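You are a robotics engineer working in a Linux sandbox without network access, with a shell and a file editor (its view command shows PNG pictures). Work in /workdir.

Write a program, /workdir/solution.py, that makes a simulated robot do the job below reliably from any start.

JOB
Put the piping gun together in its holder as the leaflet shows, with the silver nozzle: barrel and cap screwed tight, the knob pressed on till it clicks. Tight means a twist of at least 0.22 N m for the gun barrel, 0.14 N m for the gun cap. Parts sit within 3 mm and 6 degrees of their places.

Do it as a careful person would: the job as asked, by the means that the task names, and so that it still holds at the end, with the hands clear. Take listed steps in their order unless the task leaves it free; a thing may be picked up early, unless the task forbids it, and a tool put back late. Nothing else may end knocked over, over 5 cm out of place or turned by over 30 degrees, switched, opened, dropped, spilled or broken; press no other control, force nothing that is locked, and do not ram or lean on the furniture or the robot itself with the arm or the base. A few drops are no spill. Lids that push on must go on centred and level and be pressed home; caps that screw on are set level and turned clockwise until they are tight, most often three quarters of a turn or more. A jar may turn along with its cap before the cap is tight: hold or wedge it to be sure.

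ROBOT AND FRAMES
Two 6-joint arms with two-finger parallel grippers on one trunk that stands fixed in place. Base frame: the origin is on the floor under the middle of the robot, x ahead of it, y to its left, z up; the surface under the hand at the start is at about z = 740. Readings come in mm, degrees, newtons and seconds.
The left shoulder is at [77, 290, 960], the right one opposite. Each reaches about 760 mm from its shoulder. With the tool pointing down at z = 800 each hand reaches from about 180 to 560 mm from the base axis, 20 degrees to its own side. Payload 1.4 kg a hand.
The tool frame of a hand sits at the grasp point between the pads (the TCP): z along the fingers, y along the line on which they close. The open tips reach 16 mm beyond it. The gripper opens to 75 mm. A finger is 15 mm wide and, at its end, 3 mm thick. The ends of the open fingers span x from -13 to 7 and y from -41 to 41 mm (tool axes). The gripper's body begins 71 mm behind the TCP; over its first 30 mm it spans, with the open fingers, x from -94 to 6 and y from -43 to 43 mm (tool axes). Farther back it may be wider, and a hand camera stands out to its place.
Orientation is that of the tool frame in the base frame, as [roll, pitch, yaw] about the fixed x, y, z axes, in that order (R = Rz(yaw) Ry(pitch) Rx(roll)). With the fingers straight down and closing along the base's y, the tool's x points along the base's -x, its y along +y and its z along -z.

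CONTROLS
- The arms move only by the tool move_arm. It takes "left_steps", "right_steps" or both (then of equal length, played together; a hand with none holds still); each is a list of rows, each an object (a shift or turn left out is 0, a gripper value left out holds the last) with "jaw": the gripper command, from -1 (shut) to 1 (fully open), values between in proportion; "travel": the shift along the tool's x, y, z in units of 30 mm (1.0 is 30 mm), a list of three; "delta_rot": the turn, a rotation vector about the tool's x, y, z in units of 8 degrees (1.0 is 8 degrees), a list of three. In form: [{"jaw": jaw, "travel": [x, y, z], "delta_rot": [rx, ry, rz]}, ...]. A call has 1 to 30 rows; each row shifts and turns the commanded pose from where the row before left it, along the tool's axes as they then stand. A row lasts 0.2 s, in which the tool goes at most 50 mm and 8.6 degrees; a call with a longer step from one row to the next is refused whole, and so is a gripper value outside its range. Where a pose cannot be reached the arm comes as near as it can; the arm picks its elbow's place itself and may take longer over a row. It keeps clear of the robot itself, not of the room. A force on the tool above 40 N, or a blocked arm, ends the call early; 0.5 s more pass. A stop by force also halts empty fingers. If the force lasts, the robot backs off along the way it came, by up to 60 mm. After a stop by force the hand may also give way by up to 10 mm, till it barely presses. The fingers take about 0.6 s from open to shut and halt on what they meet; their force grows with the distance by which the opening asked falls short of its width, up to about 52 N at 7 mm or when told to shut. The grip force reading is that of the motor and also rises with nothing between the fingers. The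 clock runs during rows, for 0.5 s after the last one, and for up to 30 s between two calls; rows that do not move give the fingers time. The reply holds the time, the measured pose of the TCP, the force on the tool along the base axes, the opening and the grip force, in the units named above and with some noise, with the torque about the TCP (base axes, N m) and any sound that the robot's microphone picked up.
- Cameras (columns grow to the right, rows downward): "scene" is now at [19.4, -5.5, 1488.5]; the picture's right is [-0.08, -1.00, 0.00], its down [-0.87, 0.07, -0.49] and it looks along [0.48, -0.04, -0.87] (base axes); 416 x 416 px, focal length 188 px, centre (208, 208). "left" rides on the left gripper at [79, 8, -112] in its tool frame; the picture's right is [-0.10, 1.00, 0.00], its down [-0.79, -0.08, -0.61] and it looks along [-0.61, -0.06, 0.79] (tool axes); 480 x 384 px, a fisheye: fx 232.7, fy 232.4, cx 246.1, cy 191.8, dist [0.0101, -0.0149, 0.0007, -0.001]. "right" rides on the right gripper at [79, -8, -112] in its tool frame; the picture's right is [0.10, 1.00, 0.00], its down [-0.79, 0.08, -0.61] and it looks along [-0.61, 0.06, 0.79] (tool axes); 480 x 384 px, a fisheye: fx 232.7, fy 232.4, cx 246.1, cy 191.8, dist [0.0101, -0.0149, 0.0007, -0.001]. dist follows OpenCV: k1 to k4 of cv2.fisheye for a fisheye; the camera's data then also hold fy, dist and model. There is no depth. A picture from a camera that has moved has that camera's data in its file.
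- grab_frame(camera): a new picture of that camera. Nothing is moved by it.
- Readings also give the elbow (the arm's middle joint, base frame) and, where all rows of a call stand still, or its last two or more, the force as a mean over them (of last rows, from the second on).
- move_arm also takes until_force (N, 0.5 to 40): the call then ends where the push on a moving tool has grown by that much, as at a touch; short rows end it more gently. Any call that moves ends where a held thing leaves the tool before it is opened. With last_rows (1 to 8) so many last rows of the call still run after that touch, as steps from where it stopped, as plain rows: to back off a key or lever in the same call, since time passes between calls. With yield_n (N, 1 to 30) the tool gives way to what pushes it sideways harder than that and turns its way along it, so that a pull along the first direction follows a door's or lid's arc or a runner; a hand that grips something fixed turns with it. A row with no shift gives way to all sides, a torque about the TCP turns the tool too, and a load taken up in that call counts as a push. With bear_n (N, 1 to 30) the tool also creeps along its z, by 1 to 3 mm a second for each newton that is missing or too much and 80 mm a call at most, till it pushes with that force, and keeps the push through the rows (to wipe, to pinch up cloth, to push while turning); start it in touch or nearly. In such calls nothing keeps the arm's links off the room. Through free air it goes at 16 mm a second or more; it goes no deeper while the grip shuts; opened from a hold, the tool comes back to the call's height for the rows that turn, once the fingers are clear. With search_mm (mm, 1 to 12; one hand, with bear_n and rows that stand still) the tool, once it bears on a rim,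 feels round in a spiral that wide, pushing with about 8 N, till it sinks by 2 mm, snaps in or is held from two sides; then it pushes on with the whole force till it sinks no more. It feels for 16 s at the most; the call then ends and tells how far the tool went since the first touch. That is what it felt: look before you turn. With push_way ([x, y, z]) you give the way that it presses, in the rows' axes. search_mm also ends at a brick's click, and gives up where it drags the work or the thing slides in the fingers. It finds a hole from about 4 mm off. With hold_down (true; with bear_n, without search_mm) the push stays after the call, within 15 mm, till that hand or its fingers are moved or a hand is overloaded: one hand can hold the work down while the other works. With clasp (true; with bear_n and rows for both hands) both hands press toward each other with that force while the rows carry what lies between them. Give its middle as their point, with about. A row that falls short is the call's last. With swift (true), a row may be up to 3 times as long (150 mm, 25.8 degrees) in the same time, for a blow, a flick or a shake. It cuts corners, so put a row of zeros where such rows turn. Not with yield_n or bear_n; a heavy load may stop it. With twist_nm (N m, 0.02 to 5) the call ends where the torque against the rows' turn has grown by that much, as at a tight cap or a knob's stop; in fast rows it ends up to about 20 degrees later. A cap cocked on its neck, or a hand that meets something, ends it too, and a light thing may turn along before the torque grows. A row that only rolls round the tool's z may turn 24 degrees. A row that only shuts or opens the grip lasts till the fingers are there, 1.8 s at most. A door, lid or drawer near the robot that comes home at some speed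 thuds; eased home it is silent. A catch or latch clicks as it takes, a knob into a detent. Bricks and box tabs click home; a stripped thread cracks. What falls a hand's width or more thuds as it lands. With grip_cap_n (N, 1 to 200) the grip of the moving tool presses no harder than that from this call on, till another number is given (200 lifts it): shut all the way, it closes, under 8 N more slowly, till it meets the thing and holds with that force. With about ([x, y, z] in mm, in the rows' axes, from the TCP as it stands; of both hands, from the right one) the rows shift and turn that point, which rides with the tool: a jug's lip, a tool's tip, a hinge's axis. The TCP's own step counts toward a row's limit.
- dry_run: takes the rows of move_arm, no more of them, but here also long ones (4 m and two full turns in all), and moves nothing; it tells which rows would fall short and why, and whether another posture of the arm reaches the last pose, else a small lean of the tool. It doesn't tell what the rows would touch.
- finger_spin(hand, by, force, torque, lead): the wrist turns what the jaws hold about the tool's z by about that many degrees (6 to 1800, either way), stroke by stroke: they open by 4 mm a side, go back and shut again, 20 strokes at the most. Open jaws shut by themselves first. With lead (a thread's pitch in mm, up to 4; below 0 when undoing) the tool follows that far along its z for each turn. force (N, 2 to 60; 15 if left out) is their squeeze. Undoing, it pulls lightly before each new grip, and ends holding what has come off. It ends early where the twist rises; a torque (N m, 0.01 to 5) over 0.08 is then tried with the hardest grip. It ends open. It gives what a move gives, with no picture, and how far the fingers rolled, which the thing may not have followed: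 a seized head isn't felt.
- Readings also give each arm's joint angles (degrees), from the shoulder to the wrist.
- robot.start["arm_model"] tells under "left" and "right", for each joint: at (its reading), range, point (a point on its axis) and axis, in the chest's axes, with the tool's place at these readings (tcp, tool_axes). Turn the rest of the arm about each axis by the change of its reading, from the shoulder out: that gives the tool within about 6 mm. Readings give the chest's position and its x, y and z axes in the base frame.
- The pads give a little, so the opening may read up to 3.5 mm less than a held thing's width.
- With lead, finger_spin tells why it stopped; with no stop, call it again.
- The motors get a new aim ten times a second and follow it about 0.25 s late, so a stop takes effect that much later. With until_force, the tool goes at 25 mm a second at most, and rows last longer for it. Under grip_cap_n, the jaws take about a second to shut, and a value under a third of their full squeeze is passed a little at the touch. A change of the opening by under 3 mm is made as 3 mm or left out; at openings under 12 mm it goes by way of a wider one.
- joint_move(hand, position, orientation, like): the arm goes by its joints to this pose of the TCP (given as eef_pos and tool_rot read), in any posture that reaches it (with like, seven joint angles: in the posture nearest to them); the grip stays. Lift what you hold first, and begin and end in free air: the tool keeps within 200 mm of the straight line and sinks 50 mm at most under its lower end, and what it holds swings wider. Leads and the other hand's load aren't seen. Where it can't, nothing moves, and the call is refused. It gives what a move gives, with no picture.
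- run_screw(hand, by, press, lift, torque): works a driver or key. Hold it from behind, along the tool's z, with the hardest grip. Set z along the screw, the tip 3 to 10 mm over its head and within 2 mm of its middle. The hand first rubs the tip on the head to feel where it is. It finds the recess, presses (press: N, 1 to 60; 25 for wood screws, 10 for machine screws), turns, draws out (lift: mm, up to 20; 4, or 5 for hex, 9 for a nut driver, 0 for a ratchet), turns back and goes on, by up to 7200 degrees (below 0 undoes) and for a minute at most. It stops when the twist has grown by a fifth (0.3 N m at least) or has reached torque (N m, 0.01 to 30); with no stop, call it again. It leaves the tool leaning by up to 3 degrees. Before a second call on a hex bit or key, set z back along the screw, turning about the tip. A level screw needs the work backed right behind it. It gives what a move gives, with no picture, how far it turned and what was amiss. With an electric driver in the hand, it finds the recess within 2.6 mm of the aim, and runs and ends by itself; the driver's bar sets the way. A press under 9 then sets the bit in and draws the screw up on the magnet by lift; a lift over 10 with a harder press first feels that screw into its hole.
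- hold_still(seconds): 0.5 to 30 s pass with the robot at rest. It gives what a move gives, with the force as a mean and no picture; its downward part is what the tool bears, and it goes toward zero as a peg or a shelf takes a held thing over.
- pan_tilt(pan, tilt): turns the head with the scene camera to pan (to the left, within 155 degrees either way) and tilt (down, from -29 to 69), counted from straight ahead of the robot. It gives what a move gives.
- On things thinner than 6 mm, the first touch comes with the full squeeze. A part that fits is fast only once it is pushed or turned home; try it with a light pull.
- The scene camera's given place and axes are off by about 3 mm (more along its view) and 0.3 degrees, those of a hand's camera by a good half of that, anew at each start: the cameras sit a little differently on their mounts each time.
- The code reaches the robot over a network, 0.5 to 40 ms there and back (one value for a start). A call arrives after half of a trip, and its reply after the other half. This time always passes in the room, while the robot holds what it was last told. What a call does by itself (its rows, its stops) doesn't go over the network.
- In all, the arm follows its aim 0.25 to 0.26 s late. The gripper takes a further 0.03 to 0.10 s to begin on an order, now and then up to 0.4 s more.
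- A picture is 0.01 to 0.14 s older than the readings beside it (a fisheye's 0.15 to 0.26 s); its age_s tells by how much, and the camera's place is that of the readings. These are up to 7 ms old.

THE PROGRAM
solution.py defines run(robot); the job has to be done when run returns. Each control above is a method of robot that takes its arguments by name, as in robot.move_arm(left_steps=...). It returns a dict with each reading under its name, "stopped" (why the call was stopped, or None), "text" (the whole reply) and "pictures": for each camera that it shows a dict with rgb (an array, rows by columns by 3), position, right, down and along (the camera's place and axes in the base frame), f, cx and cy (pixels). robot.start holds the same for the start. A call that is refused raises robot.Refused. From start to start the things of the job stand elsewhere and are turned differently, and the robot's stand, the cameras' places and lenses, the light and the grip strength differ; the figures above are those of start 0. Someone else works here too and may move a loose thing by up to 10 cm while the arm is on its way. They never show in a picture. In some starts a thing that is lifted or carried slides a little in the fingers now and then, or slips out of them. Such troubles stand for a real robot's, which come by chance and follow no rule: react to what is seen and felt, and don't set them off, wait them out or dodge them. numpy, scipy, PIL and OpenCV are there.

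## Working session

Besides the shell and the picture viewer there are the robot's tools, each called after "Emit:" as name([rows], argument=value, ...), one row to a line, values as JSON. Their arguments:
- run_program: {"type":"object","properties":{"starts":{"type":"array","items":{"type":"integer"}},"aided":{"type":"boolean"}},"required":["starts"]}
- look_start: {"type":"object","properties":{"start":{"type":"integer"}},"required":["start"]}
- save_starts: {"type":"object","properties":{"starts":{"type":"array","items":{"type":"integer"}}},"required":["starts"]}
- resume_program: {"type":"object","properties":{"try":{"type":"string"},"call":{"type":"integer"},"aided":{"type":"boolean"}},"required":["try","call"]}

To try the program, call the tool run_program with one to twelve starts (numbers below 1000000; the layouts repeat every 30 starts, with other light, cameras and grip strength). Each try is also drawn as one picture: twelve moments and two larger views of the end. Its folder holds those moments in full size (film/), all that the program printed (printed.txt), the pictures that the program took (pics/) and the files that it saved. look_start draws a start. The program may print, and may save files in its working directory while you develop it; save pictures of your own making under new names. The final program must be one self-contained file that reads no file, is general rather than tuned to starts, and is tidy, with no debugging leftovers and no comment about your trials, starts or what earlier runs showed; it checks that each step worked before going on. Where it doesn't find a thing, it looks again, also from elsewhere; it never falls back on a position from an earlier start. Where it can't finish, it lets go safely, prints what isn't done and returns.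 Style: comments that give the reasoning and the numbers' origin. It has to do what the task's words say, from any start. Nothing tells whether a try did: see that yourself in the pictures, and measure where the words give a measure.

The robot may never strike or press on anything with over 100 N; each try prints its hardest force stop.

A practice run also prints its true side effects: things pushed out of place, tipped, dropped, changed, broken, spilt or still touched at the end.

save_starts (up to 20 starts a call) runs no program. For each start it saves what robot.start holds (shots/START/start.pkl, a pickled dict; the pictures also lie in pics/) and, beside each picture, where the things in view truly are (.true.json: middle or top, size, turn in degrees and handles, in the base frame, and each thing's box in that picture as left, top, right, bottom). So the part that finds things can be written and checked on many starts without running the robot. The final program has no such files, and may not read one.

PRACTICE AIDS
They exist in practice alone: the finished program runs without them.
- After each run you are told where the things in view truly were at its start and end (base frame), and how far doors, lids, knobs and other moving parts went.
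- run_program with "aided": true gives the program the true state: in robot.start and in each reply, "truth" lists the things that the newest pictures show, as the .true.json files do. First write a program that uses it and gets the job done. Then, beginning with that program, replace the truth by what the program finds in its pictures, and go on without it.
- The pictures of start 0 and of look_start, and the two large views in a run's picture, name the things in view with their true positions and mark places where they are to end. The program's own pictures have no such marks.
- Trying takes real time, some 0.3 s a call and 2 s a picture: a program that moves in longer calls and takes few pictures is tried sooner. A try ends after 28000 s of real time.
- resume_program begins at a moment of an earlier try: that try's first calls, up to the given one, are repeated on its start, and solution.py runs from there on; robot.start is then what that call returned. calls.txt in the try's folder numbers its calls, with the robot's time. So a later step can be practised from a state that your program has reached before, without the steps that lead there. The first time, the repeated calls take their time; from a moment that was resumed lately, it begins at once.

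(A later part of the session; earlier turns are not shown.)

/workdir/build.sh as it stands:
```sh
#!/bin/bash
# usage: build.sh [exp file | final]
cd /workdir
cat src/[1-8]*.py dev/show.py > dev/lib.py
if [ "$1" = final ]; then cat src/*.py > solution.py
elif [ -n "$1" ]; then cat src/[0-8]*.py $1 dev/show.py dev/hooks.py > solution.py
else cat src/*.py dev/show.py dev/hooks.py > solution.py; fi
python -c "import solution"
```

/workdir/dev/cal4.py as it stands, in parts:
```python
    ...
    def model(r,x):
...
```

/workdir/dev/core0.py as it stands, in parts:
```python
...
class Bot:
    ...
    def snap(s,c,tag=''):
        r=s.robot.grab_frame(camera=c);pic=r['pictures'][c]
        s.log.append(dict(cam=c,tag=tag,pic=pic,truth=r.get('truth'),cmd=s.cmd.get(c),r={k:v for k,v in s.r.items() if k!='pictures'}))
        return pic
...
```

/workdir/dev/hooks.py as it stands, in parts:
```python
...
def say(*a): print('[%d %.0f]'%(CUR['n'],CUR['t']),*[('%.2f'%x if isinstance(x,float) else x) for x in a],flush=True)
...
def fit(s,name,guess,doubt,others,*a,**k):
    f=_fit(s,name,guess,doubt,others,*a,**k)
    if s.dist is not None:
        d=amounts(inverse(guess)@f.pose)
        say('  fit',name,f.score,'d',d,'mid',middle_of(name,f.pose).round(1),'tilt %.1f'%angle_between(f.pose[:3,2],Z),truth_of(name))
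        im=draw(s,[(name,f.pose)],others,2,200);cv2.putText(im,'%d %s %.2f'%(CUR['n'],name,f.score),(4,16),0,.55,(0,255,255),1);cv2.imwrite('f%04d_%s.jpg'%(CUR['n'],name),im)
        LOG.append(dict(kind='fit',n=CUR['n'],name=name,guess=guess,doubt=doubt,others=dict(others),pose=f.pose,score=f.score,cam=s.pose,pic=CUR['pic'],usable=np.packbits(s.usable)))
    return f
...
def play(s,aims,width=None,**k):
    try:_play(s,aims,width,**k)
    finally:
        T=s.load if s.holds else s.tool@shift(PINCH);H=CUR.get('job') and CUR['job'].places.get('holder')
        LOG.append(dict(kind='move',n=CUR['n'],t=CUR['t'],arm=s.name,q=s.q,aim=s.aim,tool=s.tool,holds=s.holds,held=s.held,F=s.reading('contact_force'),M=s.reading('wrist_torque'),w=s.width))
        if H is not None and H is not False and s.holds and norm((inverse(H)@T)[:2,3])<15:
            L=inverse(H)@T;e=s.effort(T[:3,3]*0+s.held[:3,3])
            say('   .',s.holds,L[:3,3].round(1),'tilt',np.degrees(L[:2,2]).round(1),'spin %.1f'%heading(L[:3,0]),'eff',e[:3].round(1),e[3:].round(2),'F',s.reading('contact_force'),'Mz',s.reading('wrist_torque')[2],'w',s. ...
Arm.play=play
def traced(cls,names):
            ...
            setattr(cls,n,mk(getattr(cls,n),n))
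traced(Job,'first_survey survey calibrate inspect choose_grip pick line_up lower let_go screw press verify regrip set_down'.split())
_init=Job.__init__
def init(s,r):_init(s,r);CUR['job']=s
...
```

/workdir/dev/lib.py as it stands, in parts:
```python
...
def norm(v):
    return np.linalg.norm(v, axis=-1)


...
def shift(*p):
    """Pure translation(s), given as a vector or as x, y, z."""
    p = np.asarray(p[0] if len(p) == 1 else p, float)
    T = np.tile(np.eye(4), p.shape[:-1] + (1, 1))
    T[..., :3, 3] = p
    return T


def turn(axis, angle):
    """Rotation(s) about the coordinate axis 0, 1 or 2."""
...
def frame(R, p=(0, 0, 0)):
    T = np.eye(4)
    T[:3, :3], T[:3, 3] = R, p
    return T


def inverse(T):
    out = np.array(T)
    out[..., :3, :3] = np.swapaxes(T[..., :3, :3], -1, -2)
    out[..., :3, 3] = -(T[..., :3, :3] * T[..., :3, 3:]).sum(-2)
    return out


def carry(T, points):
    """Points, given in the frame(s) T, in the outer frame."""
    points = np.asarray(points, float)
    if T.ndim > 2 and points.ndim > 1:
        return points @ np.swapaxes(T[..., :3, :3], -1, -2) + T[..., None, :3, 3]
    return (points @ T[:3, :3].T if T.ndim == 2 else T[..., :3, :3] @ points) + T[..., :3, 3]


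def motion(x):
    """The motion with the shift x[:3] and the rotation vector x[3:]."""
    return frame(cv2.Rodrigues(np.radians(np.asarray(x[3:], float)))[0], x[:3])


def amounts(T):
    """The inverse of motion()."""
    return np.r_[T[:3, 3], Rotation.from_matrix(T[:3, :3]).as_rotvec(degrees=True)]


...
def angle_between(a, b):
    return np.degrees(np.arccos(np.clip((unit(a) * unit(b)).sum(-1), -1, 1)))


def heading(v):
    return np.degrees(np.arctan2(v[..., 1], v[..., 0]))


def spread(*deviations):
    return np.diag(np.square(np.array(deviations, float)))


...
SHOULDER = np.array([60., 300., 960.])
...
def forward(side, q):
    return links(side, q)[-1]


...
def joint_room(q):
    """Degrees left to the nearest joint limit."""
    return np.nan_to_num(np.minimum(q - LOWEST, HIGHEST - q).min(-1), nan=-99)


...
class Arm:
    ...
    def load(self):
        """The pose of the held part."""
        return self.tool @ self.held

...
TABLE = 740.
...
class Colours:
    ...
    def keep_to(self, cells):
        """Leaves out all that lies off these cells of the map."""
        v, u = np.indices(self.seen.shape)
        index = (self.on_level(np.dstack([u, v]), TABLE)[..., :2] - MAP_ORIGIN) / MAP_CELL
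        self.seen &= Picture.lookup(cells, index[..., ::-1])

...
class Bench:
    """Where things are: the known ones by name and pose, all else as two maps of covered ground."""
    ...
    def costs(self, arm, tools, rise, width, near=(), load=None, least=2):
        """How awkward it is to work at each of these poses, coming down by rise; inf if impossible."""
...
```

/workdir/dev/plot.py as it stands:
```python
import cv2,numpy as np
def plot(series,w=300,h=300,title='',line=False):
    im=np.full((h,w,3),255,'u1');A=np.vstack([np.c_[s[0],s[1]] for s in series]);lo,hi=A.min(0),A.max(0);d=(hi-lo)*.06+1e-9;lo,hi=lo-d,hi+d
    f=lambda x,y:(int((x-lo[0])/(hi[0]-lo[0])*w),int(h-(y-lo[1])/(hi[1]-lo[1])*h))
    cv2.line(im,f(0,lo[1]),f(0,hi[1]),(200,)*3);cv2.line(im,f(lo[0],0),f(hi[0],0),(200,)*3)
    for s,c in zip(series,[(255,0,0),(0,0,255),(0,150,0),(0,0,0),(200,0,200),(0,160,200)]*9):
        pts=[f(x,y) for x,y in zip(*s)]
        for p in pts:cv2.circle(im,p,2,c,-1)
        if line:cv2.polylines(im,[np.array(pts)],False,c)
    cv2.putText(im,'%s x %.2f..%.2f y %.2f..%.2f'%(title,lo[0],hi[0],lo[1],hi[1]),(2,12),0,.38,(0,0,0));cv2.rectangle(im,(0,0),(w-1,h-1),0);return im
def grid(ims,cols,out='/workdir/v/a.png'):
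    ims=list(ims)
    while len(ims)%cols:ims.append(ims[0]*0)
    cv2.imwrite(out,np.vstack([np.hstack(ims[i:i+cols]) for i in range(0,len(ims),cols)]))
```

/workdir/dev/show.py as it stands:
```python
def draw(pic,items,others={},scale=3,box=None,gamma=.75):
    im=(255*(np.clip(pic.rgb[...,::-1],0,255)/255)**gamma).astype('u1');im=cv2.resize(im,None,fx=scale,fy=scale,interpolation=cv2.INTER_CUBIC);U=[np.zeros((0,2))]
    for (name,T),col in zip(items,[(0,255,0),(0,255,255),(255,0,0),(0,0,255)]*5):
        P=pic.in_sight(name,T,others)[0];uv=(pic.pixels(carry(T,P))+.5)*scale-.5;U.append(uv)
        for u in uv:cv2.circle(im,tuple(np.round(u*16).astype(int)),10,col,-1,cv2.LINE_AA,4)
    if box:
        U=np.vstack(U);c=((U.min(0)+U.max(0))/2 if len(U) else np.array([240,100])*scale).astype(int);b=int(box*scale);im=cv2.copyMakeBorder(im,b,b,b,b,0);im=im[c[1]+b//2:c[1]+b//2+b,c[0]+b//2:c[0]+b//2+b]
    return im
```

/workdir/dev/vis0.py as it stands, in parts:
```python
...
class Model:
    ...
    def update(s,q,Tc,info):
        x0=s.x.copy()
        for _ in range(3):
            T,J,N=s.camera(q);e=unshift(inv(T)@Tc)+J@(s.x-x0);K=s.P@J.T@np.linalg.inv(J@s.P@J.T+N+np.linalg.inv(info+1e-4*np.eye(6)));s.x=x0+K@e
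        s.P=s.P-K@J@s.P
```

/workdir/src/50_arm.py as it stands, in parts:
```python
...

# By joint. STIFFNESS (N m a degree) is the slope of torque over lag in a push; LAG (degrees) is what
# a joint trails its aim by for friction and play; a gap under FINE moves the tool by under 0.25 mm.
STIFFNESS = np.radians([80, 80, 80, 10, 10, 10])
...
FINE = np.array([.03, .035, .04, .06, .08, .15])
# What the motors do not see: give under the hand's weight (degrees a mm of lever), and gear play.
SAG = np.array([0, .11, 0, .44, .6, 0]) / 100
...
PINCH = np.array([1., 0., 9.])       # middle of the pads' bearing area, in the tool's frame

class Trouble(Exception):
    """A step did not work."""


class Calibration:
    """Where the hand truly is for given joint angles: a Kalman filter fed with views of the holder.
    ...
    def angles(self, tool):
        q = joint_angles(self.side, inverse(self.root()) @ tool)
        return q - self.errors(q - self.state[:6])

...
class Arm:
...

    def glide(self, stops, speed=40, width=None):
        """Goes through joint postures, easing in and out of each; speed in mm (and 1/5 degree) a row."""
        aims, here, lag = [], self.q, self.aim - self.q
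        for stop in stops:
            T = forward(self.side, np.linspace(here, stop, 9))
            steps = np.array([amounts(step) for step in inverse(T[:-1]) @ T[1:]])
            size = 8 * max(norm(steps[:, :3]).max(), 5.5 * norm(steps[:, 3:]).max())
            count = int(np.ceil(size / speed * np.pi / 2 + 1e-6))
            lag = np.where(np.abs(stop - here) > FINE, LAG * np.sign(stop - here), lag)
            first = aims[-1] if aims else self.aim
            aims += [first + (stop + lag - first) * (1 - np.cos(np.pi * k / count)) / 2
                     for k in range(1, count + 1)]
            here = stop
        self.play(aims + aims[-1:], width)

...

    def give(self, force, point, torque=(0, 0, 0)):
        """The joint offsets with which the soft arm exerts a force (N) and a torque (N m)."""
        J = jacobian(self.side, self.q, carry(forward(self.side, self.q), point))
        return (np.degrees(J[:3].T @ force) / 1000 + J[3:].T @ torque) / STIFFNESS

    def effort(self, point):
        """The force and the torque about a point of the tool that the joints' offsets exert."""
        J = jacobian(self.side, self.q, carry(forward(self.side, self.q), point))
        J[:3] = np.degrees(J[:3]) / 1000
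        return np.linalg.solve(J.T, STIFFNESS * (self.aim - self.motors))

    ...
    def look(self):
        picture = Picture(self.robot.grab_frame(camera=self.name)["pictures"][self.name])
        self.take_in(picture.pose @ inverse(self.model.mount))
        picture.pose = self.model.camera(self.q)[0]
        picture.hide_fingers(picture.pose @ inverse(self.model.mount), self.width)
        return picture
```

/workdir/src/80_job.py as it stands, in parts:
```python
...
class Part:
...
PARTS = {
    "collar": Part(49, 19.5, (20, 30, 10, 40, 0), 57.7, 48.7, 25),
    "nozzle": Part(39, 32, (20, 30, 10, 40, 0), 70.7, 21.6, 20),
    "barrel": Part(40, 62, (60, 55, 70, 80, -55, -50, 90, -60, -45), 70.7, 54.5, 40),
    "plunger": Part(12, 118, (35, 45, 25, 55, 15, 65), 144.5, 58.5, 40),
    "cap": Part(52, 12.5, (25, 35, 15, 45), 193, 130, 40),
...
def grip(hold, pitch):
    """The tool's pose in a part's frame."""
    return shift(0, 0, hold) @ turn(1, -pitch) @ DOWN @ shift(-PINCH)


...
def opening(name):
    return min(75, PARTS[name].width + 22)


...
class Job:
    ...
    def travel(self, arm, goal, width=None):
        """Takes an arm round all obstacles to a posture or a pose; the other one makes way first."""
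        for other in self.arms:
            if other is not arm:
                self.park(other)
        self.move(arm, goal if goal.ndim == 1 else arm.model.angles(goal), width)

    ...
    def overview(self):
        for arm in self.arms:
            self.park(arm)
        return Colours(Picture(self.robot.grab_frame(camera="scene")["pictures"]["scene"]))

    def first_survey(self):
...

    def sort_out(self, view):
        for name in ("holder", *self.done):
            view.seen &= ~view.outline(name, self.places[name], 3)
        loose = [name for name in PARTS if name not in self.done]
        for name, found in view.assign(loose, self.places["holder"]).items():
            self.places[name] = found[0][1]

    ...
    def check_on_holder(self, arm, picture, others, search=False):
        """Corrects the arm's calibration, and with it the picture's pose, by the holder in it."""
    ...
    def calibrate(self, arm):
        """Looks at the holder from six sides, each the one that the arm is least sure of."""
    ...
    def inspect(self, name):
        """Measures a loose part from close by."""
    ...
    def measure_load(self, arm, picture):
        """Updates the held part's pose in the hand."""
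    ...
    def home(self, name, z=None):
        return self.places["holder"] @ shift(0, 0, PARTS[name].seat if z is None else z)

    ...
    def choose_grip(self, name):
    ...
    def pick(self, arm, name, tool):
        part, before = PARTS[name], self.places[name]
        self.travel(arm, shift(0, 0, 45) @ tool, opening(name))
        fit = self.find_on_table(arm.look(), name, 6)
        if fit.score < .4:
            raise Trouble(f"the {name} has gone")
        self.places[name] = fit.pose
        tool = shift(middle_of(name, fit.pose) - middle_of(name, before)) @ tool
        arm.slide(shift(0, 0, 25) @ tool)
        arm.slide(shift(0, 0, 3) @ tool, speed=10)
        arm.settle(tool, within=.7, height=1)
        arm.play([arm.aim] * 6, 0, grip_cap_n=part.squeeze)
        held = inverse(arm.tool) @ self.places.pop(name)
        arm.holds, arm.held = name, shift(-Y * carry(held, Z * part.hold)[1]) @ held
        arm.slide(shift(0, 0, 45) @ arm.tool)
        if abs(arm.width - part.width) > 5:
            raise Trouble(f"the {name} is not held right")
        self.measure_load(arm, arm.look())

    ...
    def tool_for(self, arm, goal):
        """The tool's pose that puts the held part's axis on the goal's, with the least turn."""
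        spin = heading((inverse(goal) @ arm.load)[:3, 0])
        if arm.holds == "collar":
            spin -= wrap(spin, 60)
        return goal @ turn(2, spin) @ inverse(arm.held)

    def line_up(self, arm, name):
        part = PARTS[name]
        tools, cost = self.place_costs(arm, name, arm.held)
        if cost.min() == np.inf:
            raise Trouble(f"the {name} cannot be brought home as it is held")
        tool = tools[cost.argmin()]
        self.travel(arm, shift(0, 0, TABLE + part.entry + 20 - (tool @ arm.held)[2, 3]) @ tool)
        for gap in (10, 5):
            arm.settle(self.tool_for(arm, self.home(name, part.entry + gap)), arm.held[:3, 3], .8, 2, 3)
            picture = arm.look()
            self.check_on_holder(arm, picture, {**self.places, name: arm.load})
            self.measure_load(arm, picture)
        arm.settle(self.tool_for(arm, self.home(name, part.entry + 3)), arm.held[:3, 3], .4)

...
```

```bash
cd /workdir && cat > dev/t7.py <<'E'
import sys,pickle,re;sys.path.insert(0,'/workdir/dev')
from lib import *
from plot import plot,grid as G
np.set_printoptions(precision=2,suppress=True,linewidth=220)
L=pickle.load(open('/workdir/runs/011_start0/log.pkl','rb'))
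print(L[5]['text'][:700])
def rd(m,k):return np.array(eval(re.search(k+r': (\[.*?\])',m['text']).group(1)))
M=[m for m in L if m['tag']=='ramp'];A=np.array([m['aim'] for m in M]);Q=np.array([m['q'] for m in M]);J=np.array([np.delete(rd(m,'left_joint angles'),2) for m in M])
E=np.array([amounts(inverse(shift(forward(1,m['q'])[:3,3]))@forward(1,m['aim'])@inverse(frame(forward(1,m['q'])[:3,:3]))) for m in M])
k=np.arange(len(M))
G([plot([(k,A[:,j]),(k,Q[:,j]),(k,J[:,j])],title='j%d'%j,line=True,w=400) for j in range(6)]+[plot([(k,E[:,j+i]) for i in range(3)],line=True,w=400) for j in (0,3)]+[plot([(k,np.array([m['F'][i] for m in M])) for i in range(3)],line=True,w=400)],3)
E
python dev/t7.py
```

```text
t: 8.7
left_eef_pos: [428.3, -1.2, 955.6]
left_tool_rot: [179.9, 24.9, 160.0]
left_contact_force: [-2.1, 2.4, -0.8]
left_wrist_torque: [0.0, 0.02, -0.03]
left_width: 75.0
left_grip_force: 0.0
left_joint angles: [40.6, 33.6, 0.0, 67.2, 55.7, 98.6, 18.9]
left_elbow: [185.9, 192.0, 1180.1]
right_eef_pos: [234.0, -507.7, 995.3]
right_tool_rot: [-179.7, 9.7, 129.7]
right_contact_force: [-0.2, -0.1, 0.4]
right_wrist_torque: [-0.03, -0.02, -0.02]
right_width: 75.0
right_grip_force: 0.1
right_joint angles: [-49.9, 0.4, 0.0, 99.8, 70.0, 90.4, 0.4]
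right_elbow: [73.9, -316.9, 1223.9]
left joints allow a turn about the tool's z of: [140.0, -100.0]
chest position: [0.1, 0.1, 960.0]
chest axes: [[1.0, 0.
```

View /workdir/v/a.png

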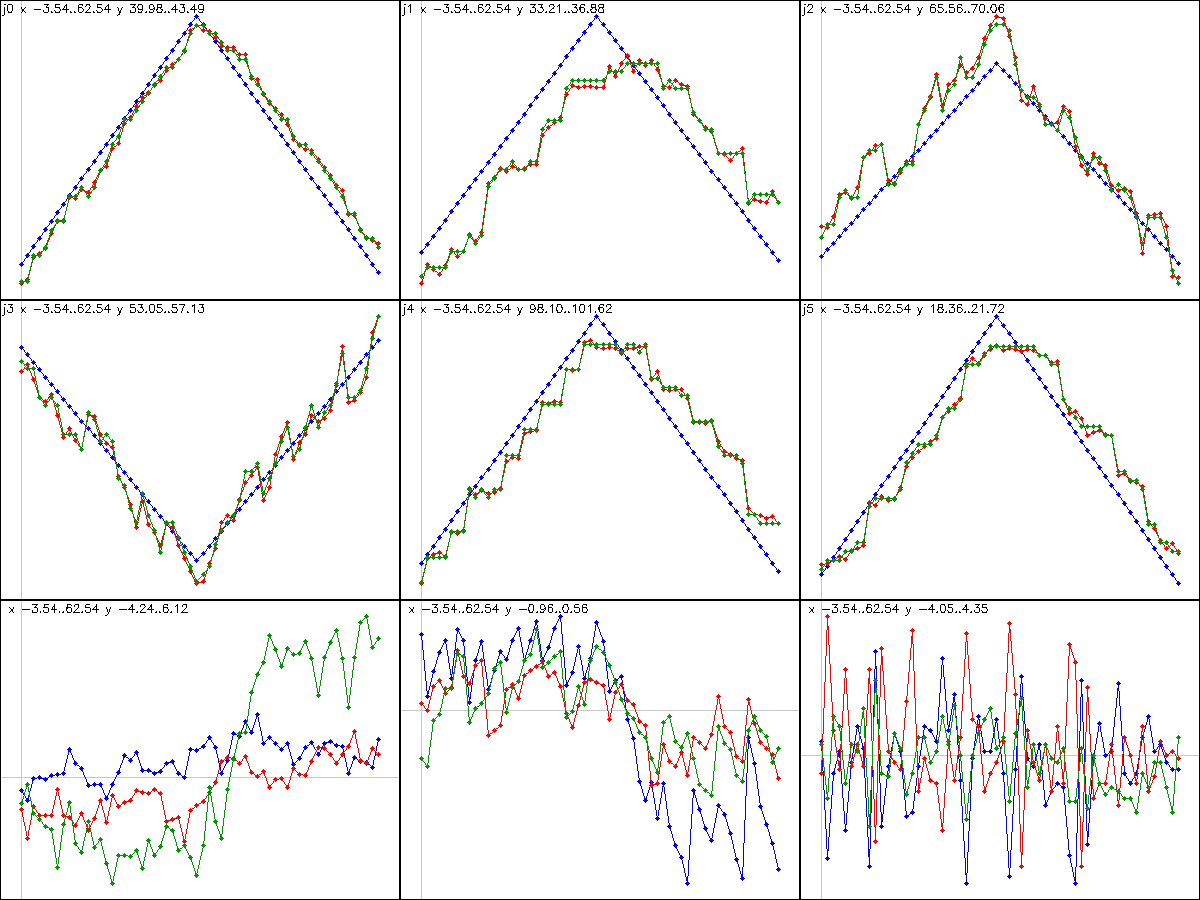

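```bash
cd /workdir && python - <<'E'
import re
s=open('src/50_arm.py').read()
a=s.index('# By joint. STIFFNESS');b=s.index('# What the motors do not see')
s=s[:a]+'''STIFFNESS = np.radians([80, 80, 80, 10, 10, 10])     # N m a degree: torque over lag in a push
'''+s[b:]
a=s.index('    def glide(');b=s.index('    def give(')
s=s[:a]+'''    def glide(self, stops, speed=45, width=None):
        """Goes through joint postures, easing in and out of each; speed in mm (or 1/5.5 degree) a row."""
        aims = [self.aim]
        for stop in stops:
            T = forward(self.side, np.linspace(aims[-1], stop, 9))
            steps = np.array([amounts(step) for step in inverse(T[:-1]) @ T[1:]])
            size = 8 * max(norm(steps[:, :3]).max(), 5.5 * norm(steps[:, 3:]).max())
            aims += list(aims[-1] + np.outer(ease(size / speed), stop - aims[-1]))
        self.play(aims[1:] + aims[-1:], width)

    def follow(self, tools, lead=0, **options):
        """One row for each pose; lead is added to the joints' aims."""
        path = self.model.angles(tools)
        if joint_room(path).min() < -1:
            raise Trouble("the way is out of the arm's reach")
        self.play(path + lead, **options)

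    def slide(self, tool, speed=20, **options):
        """Goes straight to a pose near by."""
        here = self.tool
        x = amounts(inverse(here) @ tool)
        shares = ease(max(norm(x[:3]), 5.5 * norm(x[3:])) / speed)
        self.follow(np.array([here @ motion(x * s) for s in shares]),
                    np.outer(1 - shares, self.aim - self.q), **options)

    def push(self, way, rows=1):
        """Shifts the aim, and so keeps the lead that it has over the tool."""
        self.follow(shift(np.linspace(0, way, rows + 1)[1:]) @ self.model.tool(self.aim))

    def miss(self, tool, point):
        """By how much a point of the tool falls short of where that pose would have it."""
        return carry(tool, point) - carry(self.tool, point)

    def lead(self, point):
        return self.miss(self.model.tool(self.aim), point)

    def settle(self, tool, point=PINCH, within=.7, height=1., tries=8):
        """Friction leaves the tool 1 mm aside and 4 mm off in height; this adds the miss to the aim."""
        for _ in range(tries):
            miss = self.miss(tool, point)
            if norm(miss[:2]) < within and abs(miss[2]) < height:
                break
            self.push(miss * (.7, .7, .9))

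'''+s[b:]
s=s.replace('''class Trouble(Exception):''','''def ease(rows):
    """Shares of a move, row by row, that starts and ends gently and tops at 1 / rows a row."""
    count = int(rows * np.pi / 2) + 1
    return (1 - np.cos(np.pi * np.arange(1, count + 1) / count)) / 2


class Trouble(Exception):''')
open('src/50_arm.py','w').write(s)

s=open('src/80_job.py').read()
a=s.index('        arm.slide(shift(0, 0, 25) @ tool)');b=s.index('        arm.play([arm.aim] * 6, 0')
s=s[:a]+'''        arm.slide(shift(0, 0, 18) @ tool)
        arm.settle(shift(0, 0, 18) @ tool, within=1.5, height=5)
        arm.push(arm.miss(tool, PINCH) * (.7, .7, 1) + Z, rows=4)
        arm.settle(tool)
'''+s[b:]
a=s.index('        for gap in (10, 5):')
s=s[:a]+'''        for gap in (12, 7):
            self.take_aim(arm, part.entry + gap)

    def take_aim(self, arm, z):
        tool = self.tool_for(arm, self.home(arm.holds, z))
        arm.slide(tool)
        picture = arm.look()
        self.check_on_holder(arm, picture, {**self.places, arm.holds: arm.load})
        self.measure_load(arm, picture)

    def height(self, arm):
        return arm.load[2, 3] - TABLE

    def enter(self, arm, offset=(0, 0, 0)):
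        """Creeps down, steering the part's lower end; tells whether that has gone in."""
        part, foot = PARTS[arm.holds], arm.held[:3, 3]
        tool = shift(offset) @ self.tool_for(arm, self.home(arm.holds, part.entry))
        for _ in range(30):
            miss = arm.miss(tool, foot)
            if miss[2] > 4:
                return True
            if arm.lead(foot)[2] < -12:
                break
            wait = -3.5 < miss[2] < -.5 and norm(miss[:2]) > .7
            arm.push(miss * (.7, .7, 0) - Z * (0 if wait else 1.5))
        return False

    def lower(self, arm, to):
        """Lets the held part down along the gun's axis until it is there or something stops it."""
        foot = arm.held[:3, 3]
        for _ in range(30):
            gap = self.height(arm) - to
            if gap < .5 or arm.lead(foot)[2] < -12:
                break
            step = np.clip(gap - 3, 2, 12)
            arm.push(-step * Z, rows=int(np.ceil(step / 4)))
        return self.height(arm)

    def let_go(self, arm, rise):
        name = arm.holds
        arm.play([arm.q] * 2)
        self.places[name], arm.holds = arm.load, None
        arm.play([arm.aim] * 5, np.linspace(arm.width + 3, PARTS[name].width + 14, 5), grip_cap_n=200)
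        arm.slide(shift(0, 0, rise) @ arm.tool)

    # ---- screwing

    def plan_stroke(self, name, hold):
        """The arm, and its poses 5 degrees apart, for the longest easy turn of a part on the gun."""
        options = []
        for arm in self.arms:
            azimuth = heading(self.places["holder"][:3, 3] - SHOULDER * [1, arm.side, 1])
            for pitch in (15, 25, 35, 45):
                tools = (shift(self.places[name][:3, 3]) @ turn(2, azimuth - np.arange(-90, 91, 5))
                         @ grip(hold, pitch))
                cost = self.bench.costs(arm, tools, 8, opening(name), (name, *self.done))
                labels, count = ndimage.label(cost < 4)
                for k in range(1, count + 1):
                    options.append(((labels == k).sum() - pitch / 4, arm, tools[labels == k]))
        if not options:
            raise Trouble(f"no hand can turn the {name}")
        return max(options, key=lambda item: item[0])[1:]
'''
s=s.replace('"collar": Part(49, 19.5, (20, 30, 10, 40, 0), 57.7, 48.7, 25)','"collar": Part(49, 19.5, (20, 30, 10, 40, 0), 57.7, 50, 25)').replace('70.7, 21.6, 20','72, 23, 20').replace('70.7, 54.5, 40','72, 56, 40')
open('src/80_job.py','w').write(s)

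s=open('dev/hooks.py').read()
s=s.replace("traced(Job,'first_survey survey calibrate inspect choose_grip pick line_up lower","traced(Job,'first_survey survey calibrate inspect choose_grip pick line_up enter lower")
s=s.replace("_init=Job.__init__","""def snap(tag=''):
    j=CUR['job'];say('SNAP',tag)
    pickle.dump(dict(job={k:v for k,v in j.__dict__.items() if k not in('robot','arms','bench','places')},bench=j.bench.__dict__,arms=[{**{k:v for k,v in a.__dict__.items() if k not in('robot','model','reply')},'reply':{k:v for k,v in a.reply.items() if k!='pictures'},'model':a.model.__dict__} for a in j.arms]),open('snap%d.pkl'%CUR['n'],'wb'))
def restore(robot,run,n):
    d=pickle.load(open('/workdir/runs/%s/snap%d.pkl'%(run,n),'rb'));j=Job.__new__(Job);j.__dict__.update(d['job']);j.robot=robot;j.bench=Bench();j.bench.__dict__.update(d['bench']);j.places=j.bench.places;j.arms=[]
    for x in d['arms']:
        a=Arm.__new__(Arm);a.__dict__.update(x);a.robot=robot;a.model=Calibration.__new__(Calibration);a.model.__dict__.update(x['model']);j.arms.append(a)
    CUR['job']=j;CUR['n']=n;return j
_init=Job.__init__""")
s=s.replace("""e=s.effort(T[:3,3]*0+s.held[:3,3])""","""e=s.lead(s.held[:3,3])""").replace("""'eff',e[:3].round(1),e[3:].round(2),'F'""","""'lead',e.round(1),'F'""")
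open('dev/hooks.py','w').write(s)
E
cat > exp/e8.py <<'E'
def run(robot):
    j=Job(robot);j.first_survey()
    for a in j.arms:j.calibrate(a)
    for name in('collar','nozzle','barrel'):
        snap(name)
        j.inspect(name);arm,tool=j.choose_grip(name)
        j.pick(arm,name,tool);j.line_up(arm,name);say('entered',j.enter(arm));z=j.lower(arm,49 if name=='nozzle' else PARTS[name].seat-2)
        j.let_go(arm,60);j.places[name]=j.home(name) if name!='barrel' else j.home(name,z);j.done.append(name)
    arm,tools=j.plan_stroke('barrel',76);say(arm.name,len(tools),angle_between(tools[0,:3,2],-Z))
    j.travel(arm,shift(0,0,40)@tools[len(tools)//2],62)
    p=arm.look();j.check_on_holder(arm,p,j.places);p.fit('barrel',j.places['barrel'],spread(1,1,2,1,1,3),j.places)
    snap('screw')
E
./build.sh exp/e8.py
```

```text
(no output)
```

Emit:
run_program(starts=[0], aided=true)

```text
start 0: the program crashed; ended at 106 s after 40 calls; force stops 0; side effects: none; picture: runs/012_start0/film.png
truly, at the start (base frame, mm): gun collar middle [531.0, 153.0, 752.0], turned -13.0 degrees; round nozzle middle [599.0, 1.0, 757.0], turned -54.0 degrees; gun plunger middle [312.0, -96.0, 807.0], turned -128.0 degrees; dose sleeve middle [398.0, -134.0, 751.0], turned -141.0 degrees; gun barrel middle [290.0, 85.0, 760.0], turned -85.0 degrees; gun cap middle [374.0, -243.0, 749.0], turned 12.0 degrees; gun knob middle [538.0, -53.0, 752.0], turned -97.0 degrees; star nozzle middle [425.0, 154.0, 762.0], turned -90.0 degrees; nozzle block middle [425.0, 190.0, 750.0], turned -90.0 degrees; mill crank middle [340.0, 490.0, 749.0], turned 0.0 degrees
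truly, at the end (base frame, mm): gun collar middle [569.0, 71.0, 752.0], turned -6.0 degrees; round nozzle middle [599.0, 1.0, 757.0], turned -54.0 degrees; gun plunger middle [312.0, -96.0, 807.0], turned -128.0 degrees; dose sleeve middle [398.0, -134.0, 751.0], turned -141.0 degrees; gun barrel middle [290.0, 85.0, 760.0], turned -85.0 degrees; gun cap middle [374.0, -243.0, 749.0], turned 12.0 degrees; gun knob middle [538.0, -53.0, 752.0], turned -97.0 degrees; star nozzle middle [425.0, 154.0, 762.0], turned -90.0 degrees; nozzle block middle [425.0, 190.0, 750.0], turned -90.0 degrees; leaflet middle [766.0, -77.0, 873.0], turned -88.0 degrees; roller rest middle [495.0, 555.0, 747.0], turned -90.0 degrees; long shaft roller middle [453.0, 532.0, 770.0], turned 16.0 degrees
[0 0] > first_survey
[6 11] > calibrate left
[8 17]   fit holder 0.84 d [-8.72  6.21 -2.75 -1.06  2.17  3.55] mid [432.4  -0.6 766.1] tilt 2.4 
[10 22]   fit holder 0.72 d [ 2.4  -0.23 -0.42  0.16 -0.63 -0.18] mid [442.1  -7.7 768.4] tilt 0.7 
[12 28]   fit holder 0.91 d [ 1.16  0.61 -0.53  0.01 -0.38  0.02] mid [441.   -6.8 768.3] tilt 0.4 
[15 37]   fit holder 0.76 d [ 0.73 -0.03  0.67 -0.29 -0.05 -0.01] mid [440.7  -7.3 769.5] tilt 0.3 
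[18 44]   fit holder 0.85 d [ 0.62  0.08 -0.24 -0.05 -0.12  0.01] mid [440.6  -7.3 768.6] tilt 0.1 
[20 50]   fit holder 0.79 d [-0.02  0.9   0.58  0.03  0.03 -0.  ] mid [440.   -6.5 769.4] tilt 0.0 
[20 50] > calibrate right
[23 61]   fit holder 0.76 d [-5.91 -8.84 -8.64 -3.12  1.58  2.29] mid [434.8 -14.6 760.2] tilt 3.5 
[25 66]   fit holder 0.82 d [-1.46  0.26 -0.1   0.07 -0.28  0.12] mid [438.4  -7.2 768.7] tilt 0.3 
[28 75]   fit holder 0.78 d [ 0.74  0.69  0.24 -0.09  0.2   0.07] mid [440.8  -6.6 769.1] tilt 0.2 
[30 79]   fit holder 0.86 d [ 0.1   0.59  0.16 -0.18 -0.11 -0.02] mid [440.   -6.7 769. ] tilt 0.2 
[32 84]   fit holder 0.78 d [ 0.04 -0.64  0.12  0.05 -0.03 -0.04] mid [440.  -8. 769.] tilt 0.1 
[34 91]   fit holder 0.83 d [ 0.36  1.12  0.64 -0.03 -0.07  0.05] mid [440.3  -6.3 769.5] tilt 0.1 
[34 91] SNAP collar
[34 91] > inspect collar
[38 104]   fit collar 0.71 d [ 0.38  0.15 -0.16  0.01 -0.   -0.83] mid [536.8 145.7 750.8] tilt 0.0 [531.0, 153.0, 752.0] yaw -13.0 tilt 0
[38 104] > choose_grip collar
[38 104] > pick left collar
[40 106]   fit collar 0.01 d [ 0.15 -2.33  0.05 -0.    0.    0.52] mid [541.6 137.5 750.9] tilt 0.0 [569.0, 71.0, 752.0] yaw -6.0 tilt 0
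[40 106] < pick TROUBLE the collar has gone
[40 106] cpu 4.08
Traceback (most recent call last):
  File "solution.py", line 1431, in run
    try:_run(Spy(robot))
        ~~~~^^^^^^^^^^^^
  File "solution.py", line 1347, in run
    j.pick(arm,name,tool);j.line_up(arm,name);say('entered',j.enter(arm));z=j.lower(arm,49 if name=='nozzle' else PARTS[name].seat-2)
    ~~~~~~^^^^^^^^^^^^^^^
  File "solution.py", line 1412, in g
    try:return f(s,*a,**k)
               ~^^^^^^^^^^
  File "solution.py", line 1248, in pick
    raise Trouble(f"the {name} has gone")
<run_path>.Trouble: the collar has gone
```

```bash
cd /workdir; d=$(ls -d runs/012*); awk '/SNAP collar/{f=1} f' $d/printed.txt | sed 's/  */ /g' | cut -c1-150 | grep -v ' > ' | sed 's/spin [-0-9.]* //; s/ Mz.*//' | head -120; tail -3 $d/calls.txt | cut -c1-150
```

```text
[34 91] SNAP collar
[38 104] fit collar 0.71 d [ 0.38 0.15 -0.16 0.01 -0. -0.83] mid [536.8 145.7 750.8] tilt 0.0 [531.0, 153.0, 752.0] yaw -13.0 tilt 0
[40 106] fit collar 0.01 d [ 0.15 -2.33 0.05 -0. 0. 0.52] mid [541.6 137.5 750.9] tilt 0.0 [569.0, 71.0, 752.0] yaw -6.0 tilt 0
[40 106] < pick TROUBLE the collar has gone
[40 106] cpu 4.08
Traceback (most recent call last):
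 File "solution.py", line 1431, in run
 try:_run(Spy(robot))
 ~~~~^^^^^^^^^^^^
 File "solution.py", line 1347, in run
 j.pick(arm,name,tool);j.line_up(arm,name);say('entered',j.enter(arm));z=j.lower(arm,49 if name=='nozzle' else PARTS[name].seat-2)
 ~~~~~~^^^^^^^^^^^^^^^
 File "solution.py", line 1412, in g
 try:return f(s,*a,**k)
 ~^^^^^^^^^^
 File "solution.py", line 1248, in pick
 raise Trouble(f"the {name} has gone")
<run_path>.Trouble: the collar has gone
38 104.0 s grab_frame
39 106.1 s move_arm
40 106.2 s grab_frame
```

```bash
cd /workdir && python - <<'E'
s=open('src/80_job.py').read()
s=s.replace('''    def sort_out(self, view):''','''    def survey(self):
        view = self.overview()
        view.keep_to(self.bench.open_cells)
        self.sort_out(view)

    def sort_out(self, view):''')
open('src/80_job.py','w').write(s)
E
cat > exp/e8.py <<'E'
def fetch(j,name):
    for k in range(3):
        try:
            j.inspect(name);arm,tool=j.choose_grip(name);j.pick(arm,name,tool);return arm
        except Trouble:j.survey()
def run(robot):
    j=restore(robot,'012_start0',34)
    for name in('collar','nozzle','barrel'):
        snap(name)
        arm=fetch(j,name);j.line_up(arm,name);say('entered',j.enter(arm));z=j.lower(arm,49 if name=='nozzle' else PARTS[name].seat-2)
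        j.let_go(arm,60);j.places[name]=j.home(name) if name!='barrel' else j.home(name,z);j.done.append(name)
    arm,tools=j.plan_stroke('barrel',76);say(arm.name,len(tools),angle_between(tools[0,:3,2],-Z))
    j.travel(arm,shift(0,0,40)@tools[len(tools)//2],62)
    p=arm.look();j.check_on_holder(arm,p,j.places);p.fit('barrel',j.places['barrel'],spread(1,1,2,1,1,3),j.places)
    snap('screw')
E
./build.sh exp/e8.py
cat > pr.sh <<'E'
#!/bin/bash
# pr.sh RUNPREFIX [from] [to]: compact print
d=$(ls -d /workdir/runs/$1* | head -1)
awk -v a=${2:-0} -v b=${3:-99999} '/^\[[0-9]+ /{n=substr($1,2)+0} n>=a&&n<=b' $d/printed.txt | sed 's/  */ /g; s/\[ /[/g; s/ \]/]/g' | cut -c1-${W:-170}
E
chmod +x pr.sh
```

```text
(no output)
```

Emit:
resume_program(try="012_start0", call=34, aided=true)

```text
start 0: the program ran to its end; ended at 252 s after 125 calls; force stops 0; side effects: none; picture: runs/013_start0/film.png
truly, at the start (base frame, mm): gun collar middle [531.0, 153.0, 752.0], turned -13.0 degrees; round nozzle middle [599.0, 1.0, 757.0], turned -54.0 degrees; gun plunger middle [312.0, -96.0, 807.0], turned -128.0 degrees; dose sleeve middle [398.0, -134.0, 751.0], turned -141.0 degrees; gun barrel middle [290.0, 85.0, 760.0], turned -85.0 degrees; gun cap middle [374.0, -243.0, 749.0], turned 12.0 degrees; gun knob middle [538.0, -53.0, 752.0], turned -97.0 degrees; star nozzle middle [425.0, 154.0, 762.0], turned -90.0 degrees; nozzle block middle [425.0, 190.0, 750.0], turned -90.0 degrees; mill crank middle [340.0, 490.0, 749.0], turned 0.0 degrees
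truly, at the end (base frame, mm): gun collar middle [435.0, 0.0, 802.0], turned -30.0 degrees; gun plunger middle [312.0, -96.0, 807.0], turned -128.0 degrees; dose sleeve middle [398.0, -134.0, 751.0], turned -141.0 degrees; gun barrel middle [435.0, 0.0, 849.0], turned 130.0 degrees; gun cap middle [374.0, -243.0, 749.0], turned 12.0 degrees; gun knob middle [538.0, -53.0, 752.0], turned -97.0 degrees; star nozzle middle [425.0, 154.0, 762.0], turned -90.0 degrees; nozzle block middle [425.0, 190.0, 750.0], turned -90.0 degrees; leaflet middle [766.0, -77.0, 873.0], turned -88.0 degrees
.4, 0.2] Mz 0.02 w 39.50 35.20
[140 233]    . barrel [-1.9  1.5 73.7] tilt [ 0.4 -0.8] spin -50.1 lead [ 5.2 -3.3  3.7] F [-1.1, 1.2, 0.2] Mz 0.01 w 39.50 35.70
[141 234]    . barrel [ 0.1  0.2 73.6] tilt [ 0.4 -0.7] spin -50.1 lead [ 4.5 -2.9  3.7] F [-0.7, 0.3, 0.9] Mz -0.04 w 39.50 35.30
[142 235]    . barrel [ 0.2  0.1 72. ] tilt [ 0.5 -0.8] spin -50.1 lead [ 4.3 -3.   3.8] F [-0.5, 0.4, -1.2] Mz 0.01 w 39.50 35.60
[143 236]    . barrel [ 0.9 -0.4 71.8] tilt [ 0.3 -0.6] spin -50.1 lead [ 3.4 -2.6  2.5] F [-0.6, 0.1, 0.8] Mz 0.00 w 39.50 35.20
[144 236]    . barrel [ 1.3 -0.6 71.7] tilt [ 0.2 -0.6] spin -50.1 lead [ 2.4 -2.1  1.1] F [0.0, 0.7, 1.3] Mz 0.00 w 39.50 35.80
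[145 237]    . barrel [ 2.  -1.1 71.9] tilt [-0.2 -0.4] spin -50.1 lead [ 0.7 -1.2 -0.6] F [-0.7, -0.6, 0.0] Mz -0.02 w 39.50 35.20
[146 238]    . barrel [ 1.5 -0.9 71.6] tilt [-0.4 -0.2] spin -50.2 lead [-0.2 -0.6 -1.9] F [0.2, 0.9, 1.2] Mz 0.02 w 39.50 35.20
[147 239]    . barrel [ 1.  -0.5 71.3] tilt [-0.7 -0. ] spin -50.2 lead [-0.8 -0.4 -3.1] F [-0.5, 0.0, 1.8] Mz 0.00 w 39.50 35.30
[148 239]    . barrel [ 0.7 -0.1 70.9] tilt [-0.6 -0. ] spin -50.2 lead [-1.2 -0.5 -4.2] F [-0.8, 0.2, 1.3] Mz 0.06 w 39.50 35.00
[149 240]    . barrel [ 1.4 -0.5 70.7] tilt [-1.   0.2] spin -50.2 lead [-2.4  0.1 -5.6] F [-2.3, 1.1, 2.5] Mz -0.03 w 39.50 35.40
[150 241]    . barrel [ 0.6  0.3 69.8] tilt [-0.9  0.2] spin -50.1 lead [-2.7 -0.4 -6.2] F [-2.0, 1.1, 2.1] Mz 0.01 w 39.50 35.90
[151 242]    . barrel [ 1.1 -0.4 70.1] tilt [-1.2  0.4] spin -50.2 lead [-3.6  0.1 -8. ] F [-0.2, 0.6, 1.2] Mz -0.02 w 39.50 35.00
[152 242]    . barrel [-1.9  1.7 63.9] tilt [-0.7  0. ] spin -50.1 lead [-1.4 -1.7 -3.3] F [0.4, -0.3, -0.3] Mz 0.01 w 39.50 35.10
[152 242] entered True
[152 242] > lower left 54
[153 243]    . barrel [-0.3  0.4 63.1] tilt [-1.3  0.5] spin -50.1 lead [-3.  -0.4 -9.4] F [-2.0, 2.4, 4.4] Mz -0.02 w 39.50 35.60
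[154 244]    . barrel [ 2.5 -2.5 62.6] tilt [-2.   1.3] spin -50.1 lead [ -5.8   2.5 -15. ] F [-4.5, 4.0, 6.4] Mz 0.01 w 39.50 35.40
[154 244] > let_go left 60
[155 245]    . barrel [ 2.4 -2.6 63.1] tilt [-2.   1.4] spin -50.1 lead [ 0.   0.1 -0.5] F [-1.5, 1.2, 1.3] Mz 0.00 w 39.50 35.60
[157 248] left 37 15.00
[159 252]   fit holder 0.74 d [-0.39 -0.14  0.05  0.    0.05 -0.05] mid [439.6  -7.5 768.9] tilt 0.0 
[159 252]   fit barrel 0.55 d [ 0.48  0.45 -2.73  1.65  1.26  0.  ] mid [441.5  -8.2 844.8] tilt 2.1 [435.0, 0.0, 849.0] yaw 130.0 tilt 0
[159 252] SNAP screw
[159 252] cpu 4.42
```

```bash
cd /workdir; ls runs | tail -2
```

```text
012_start0
013_start0
```

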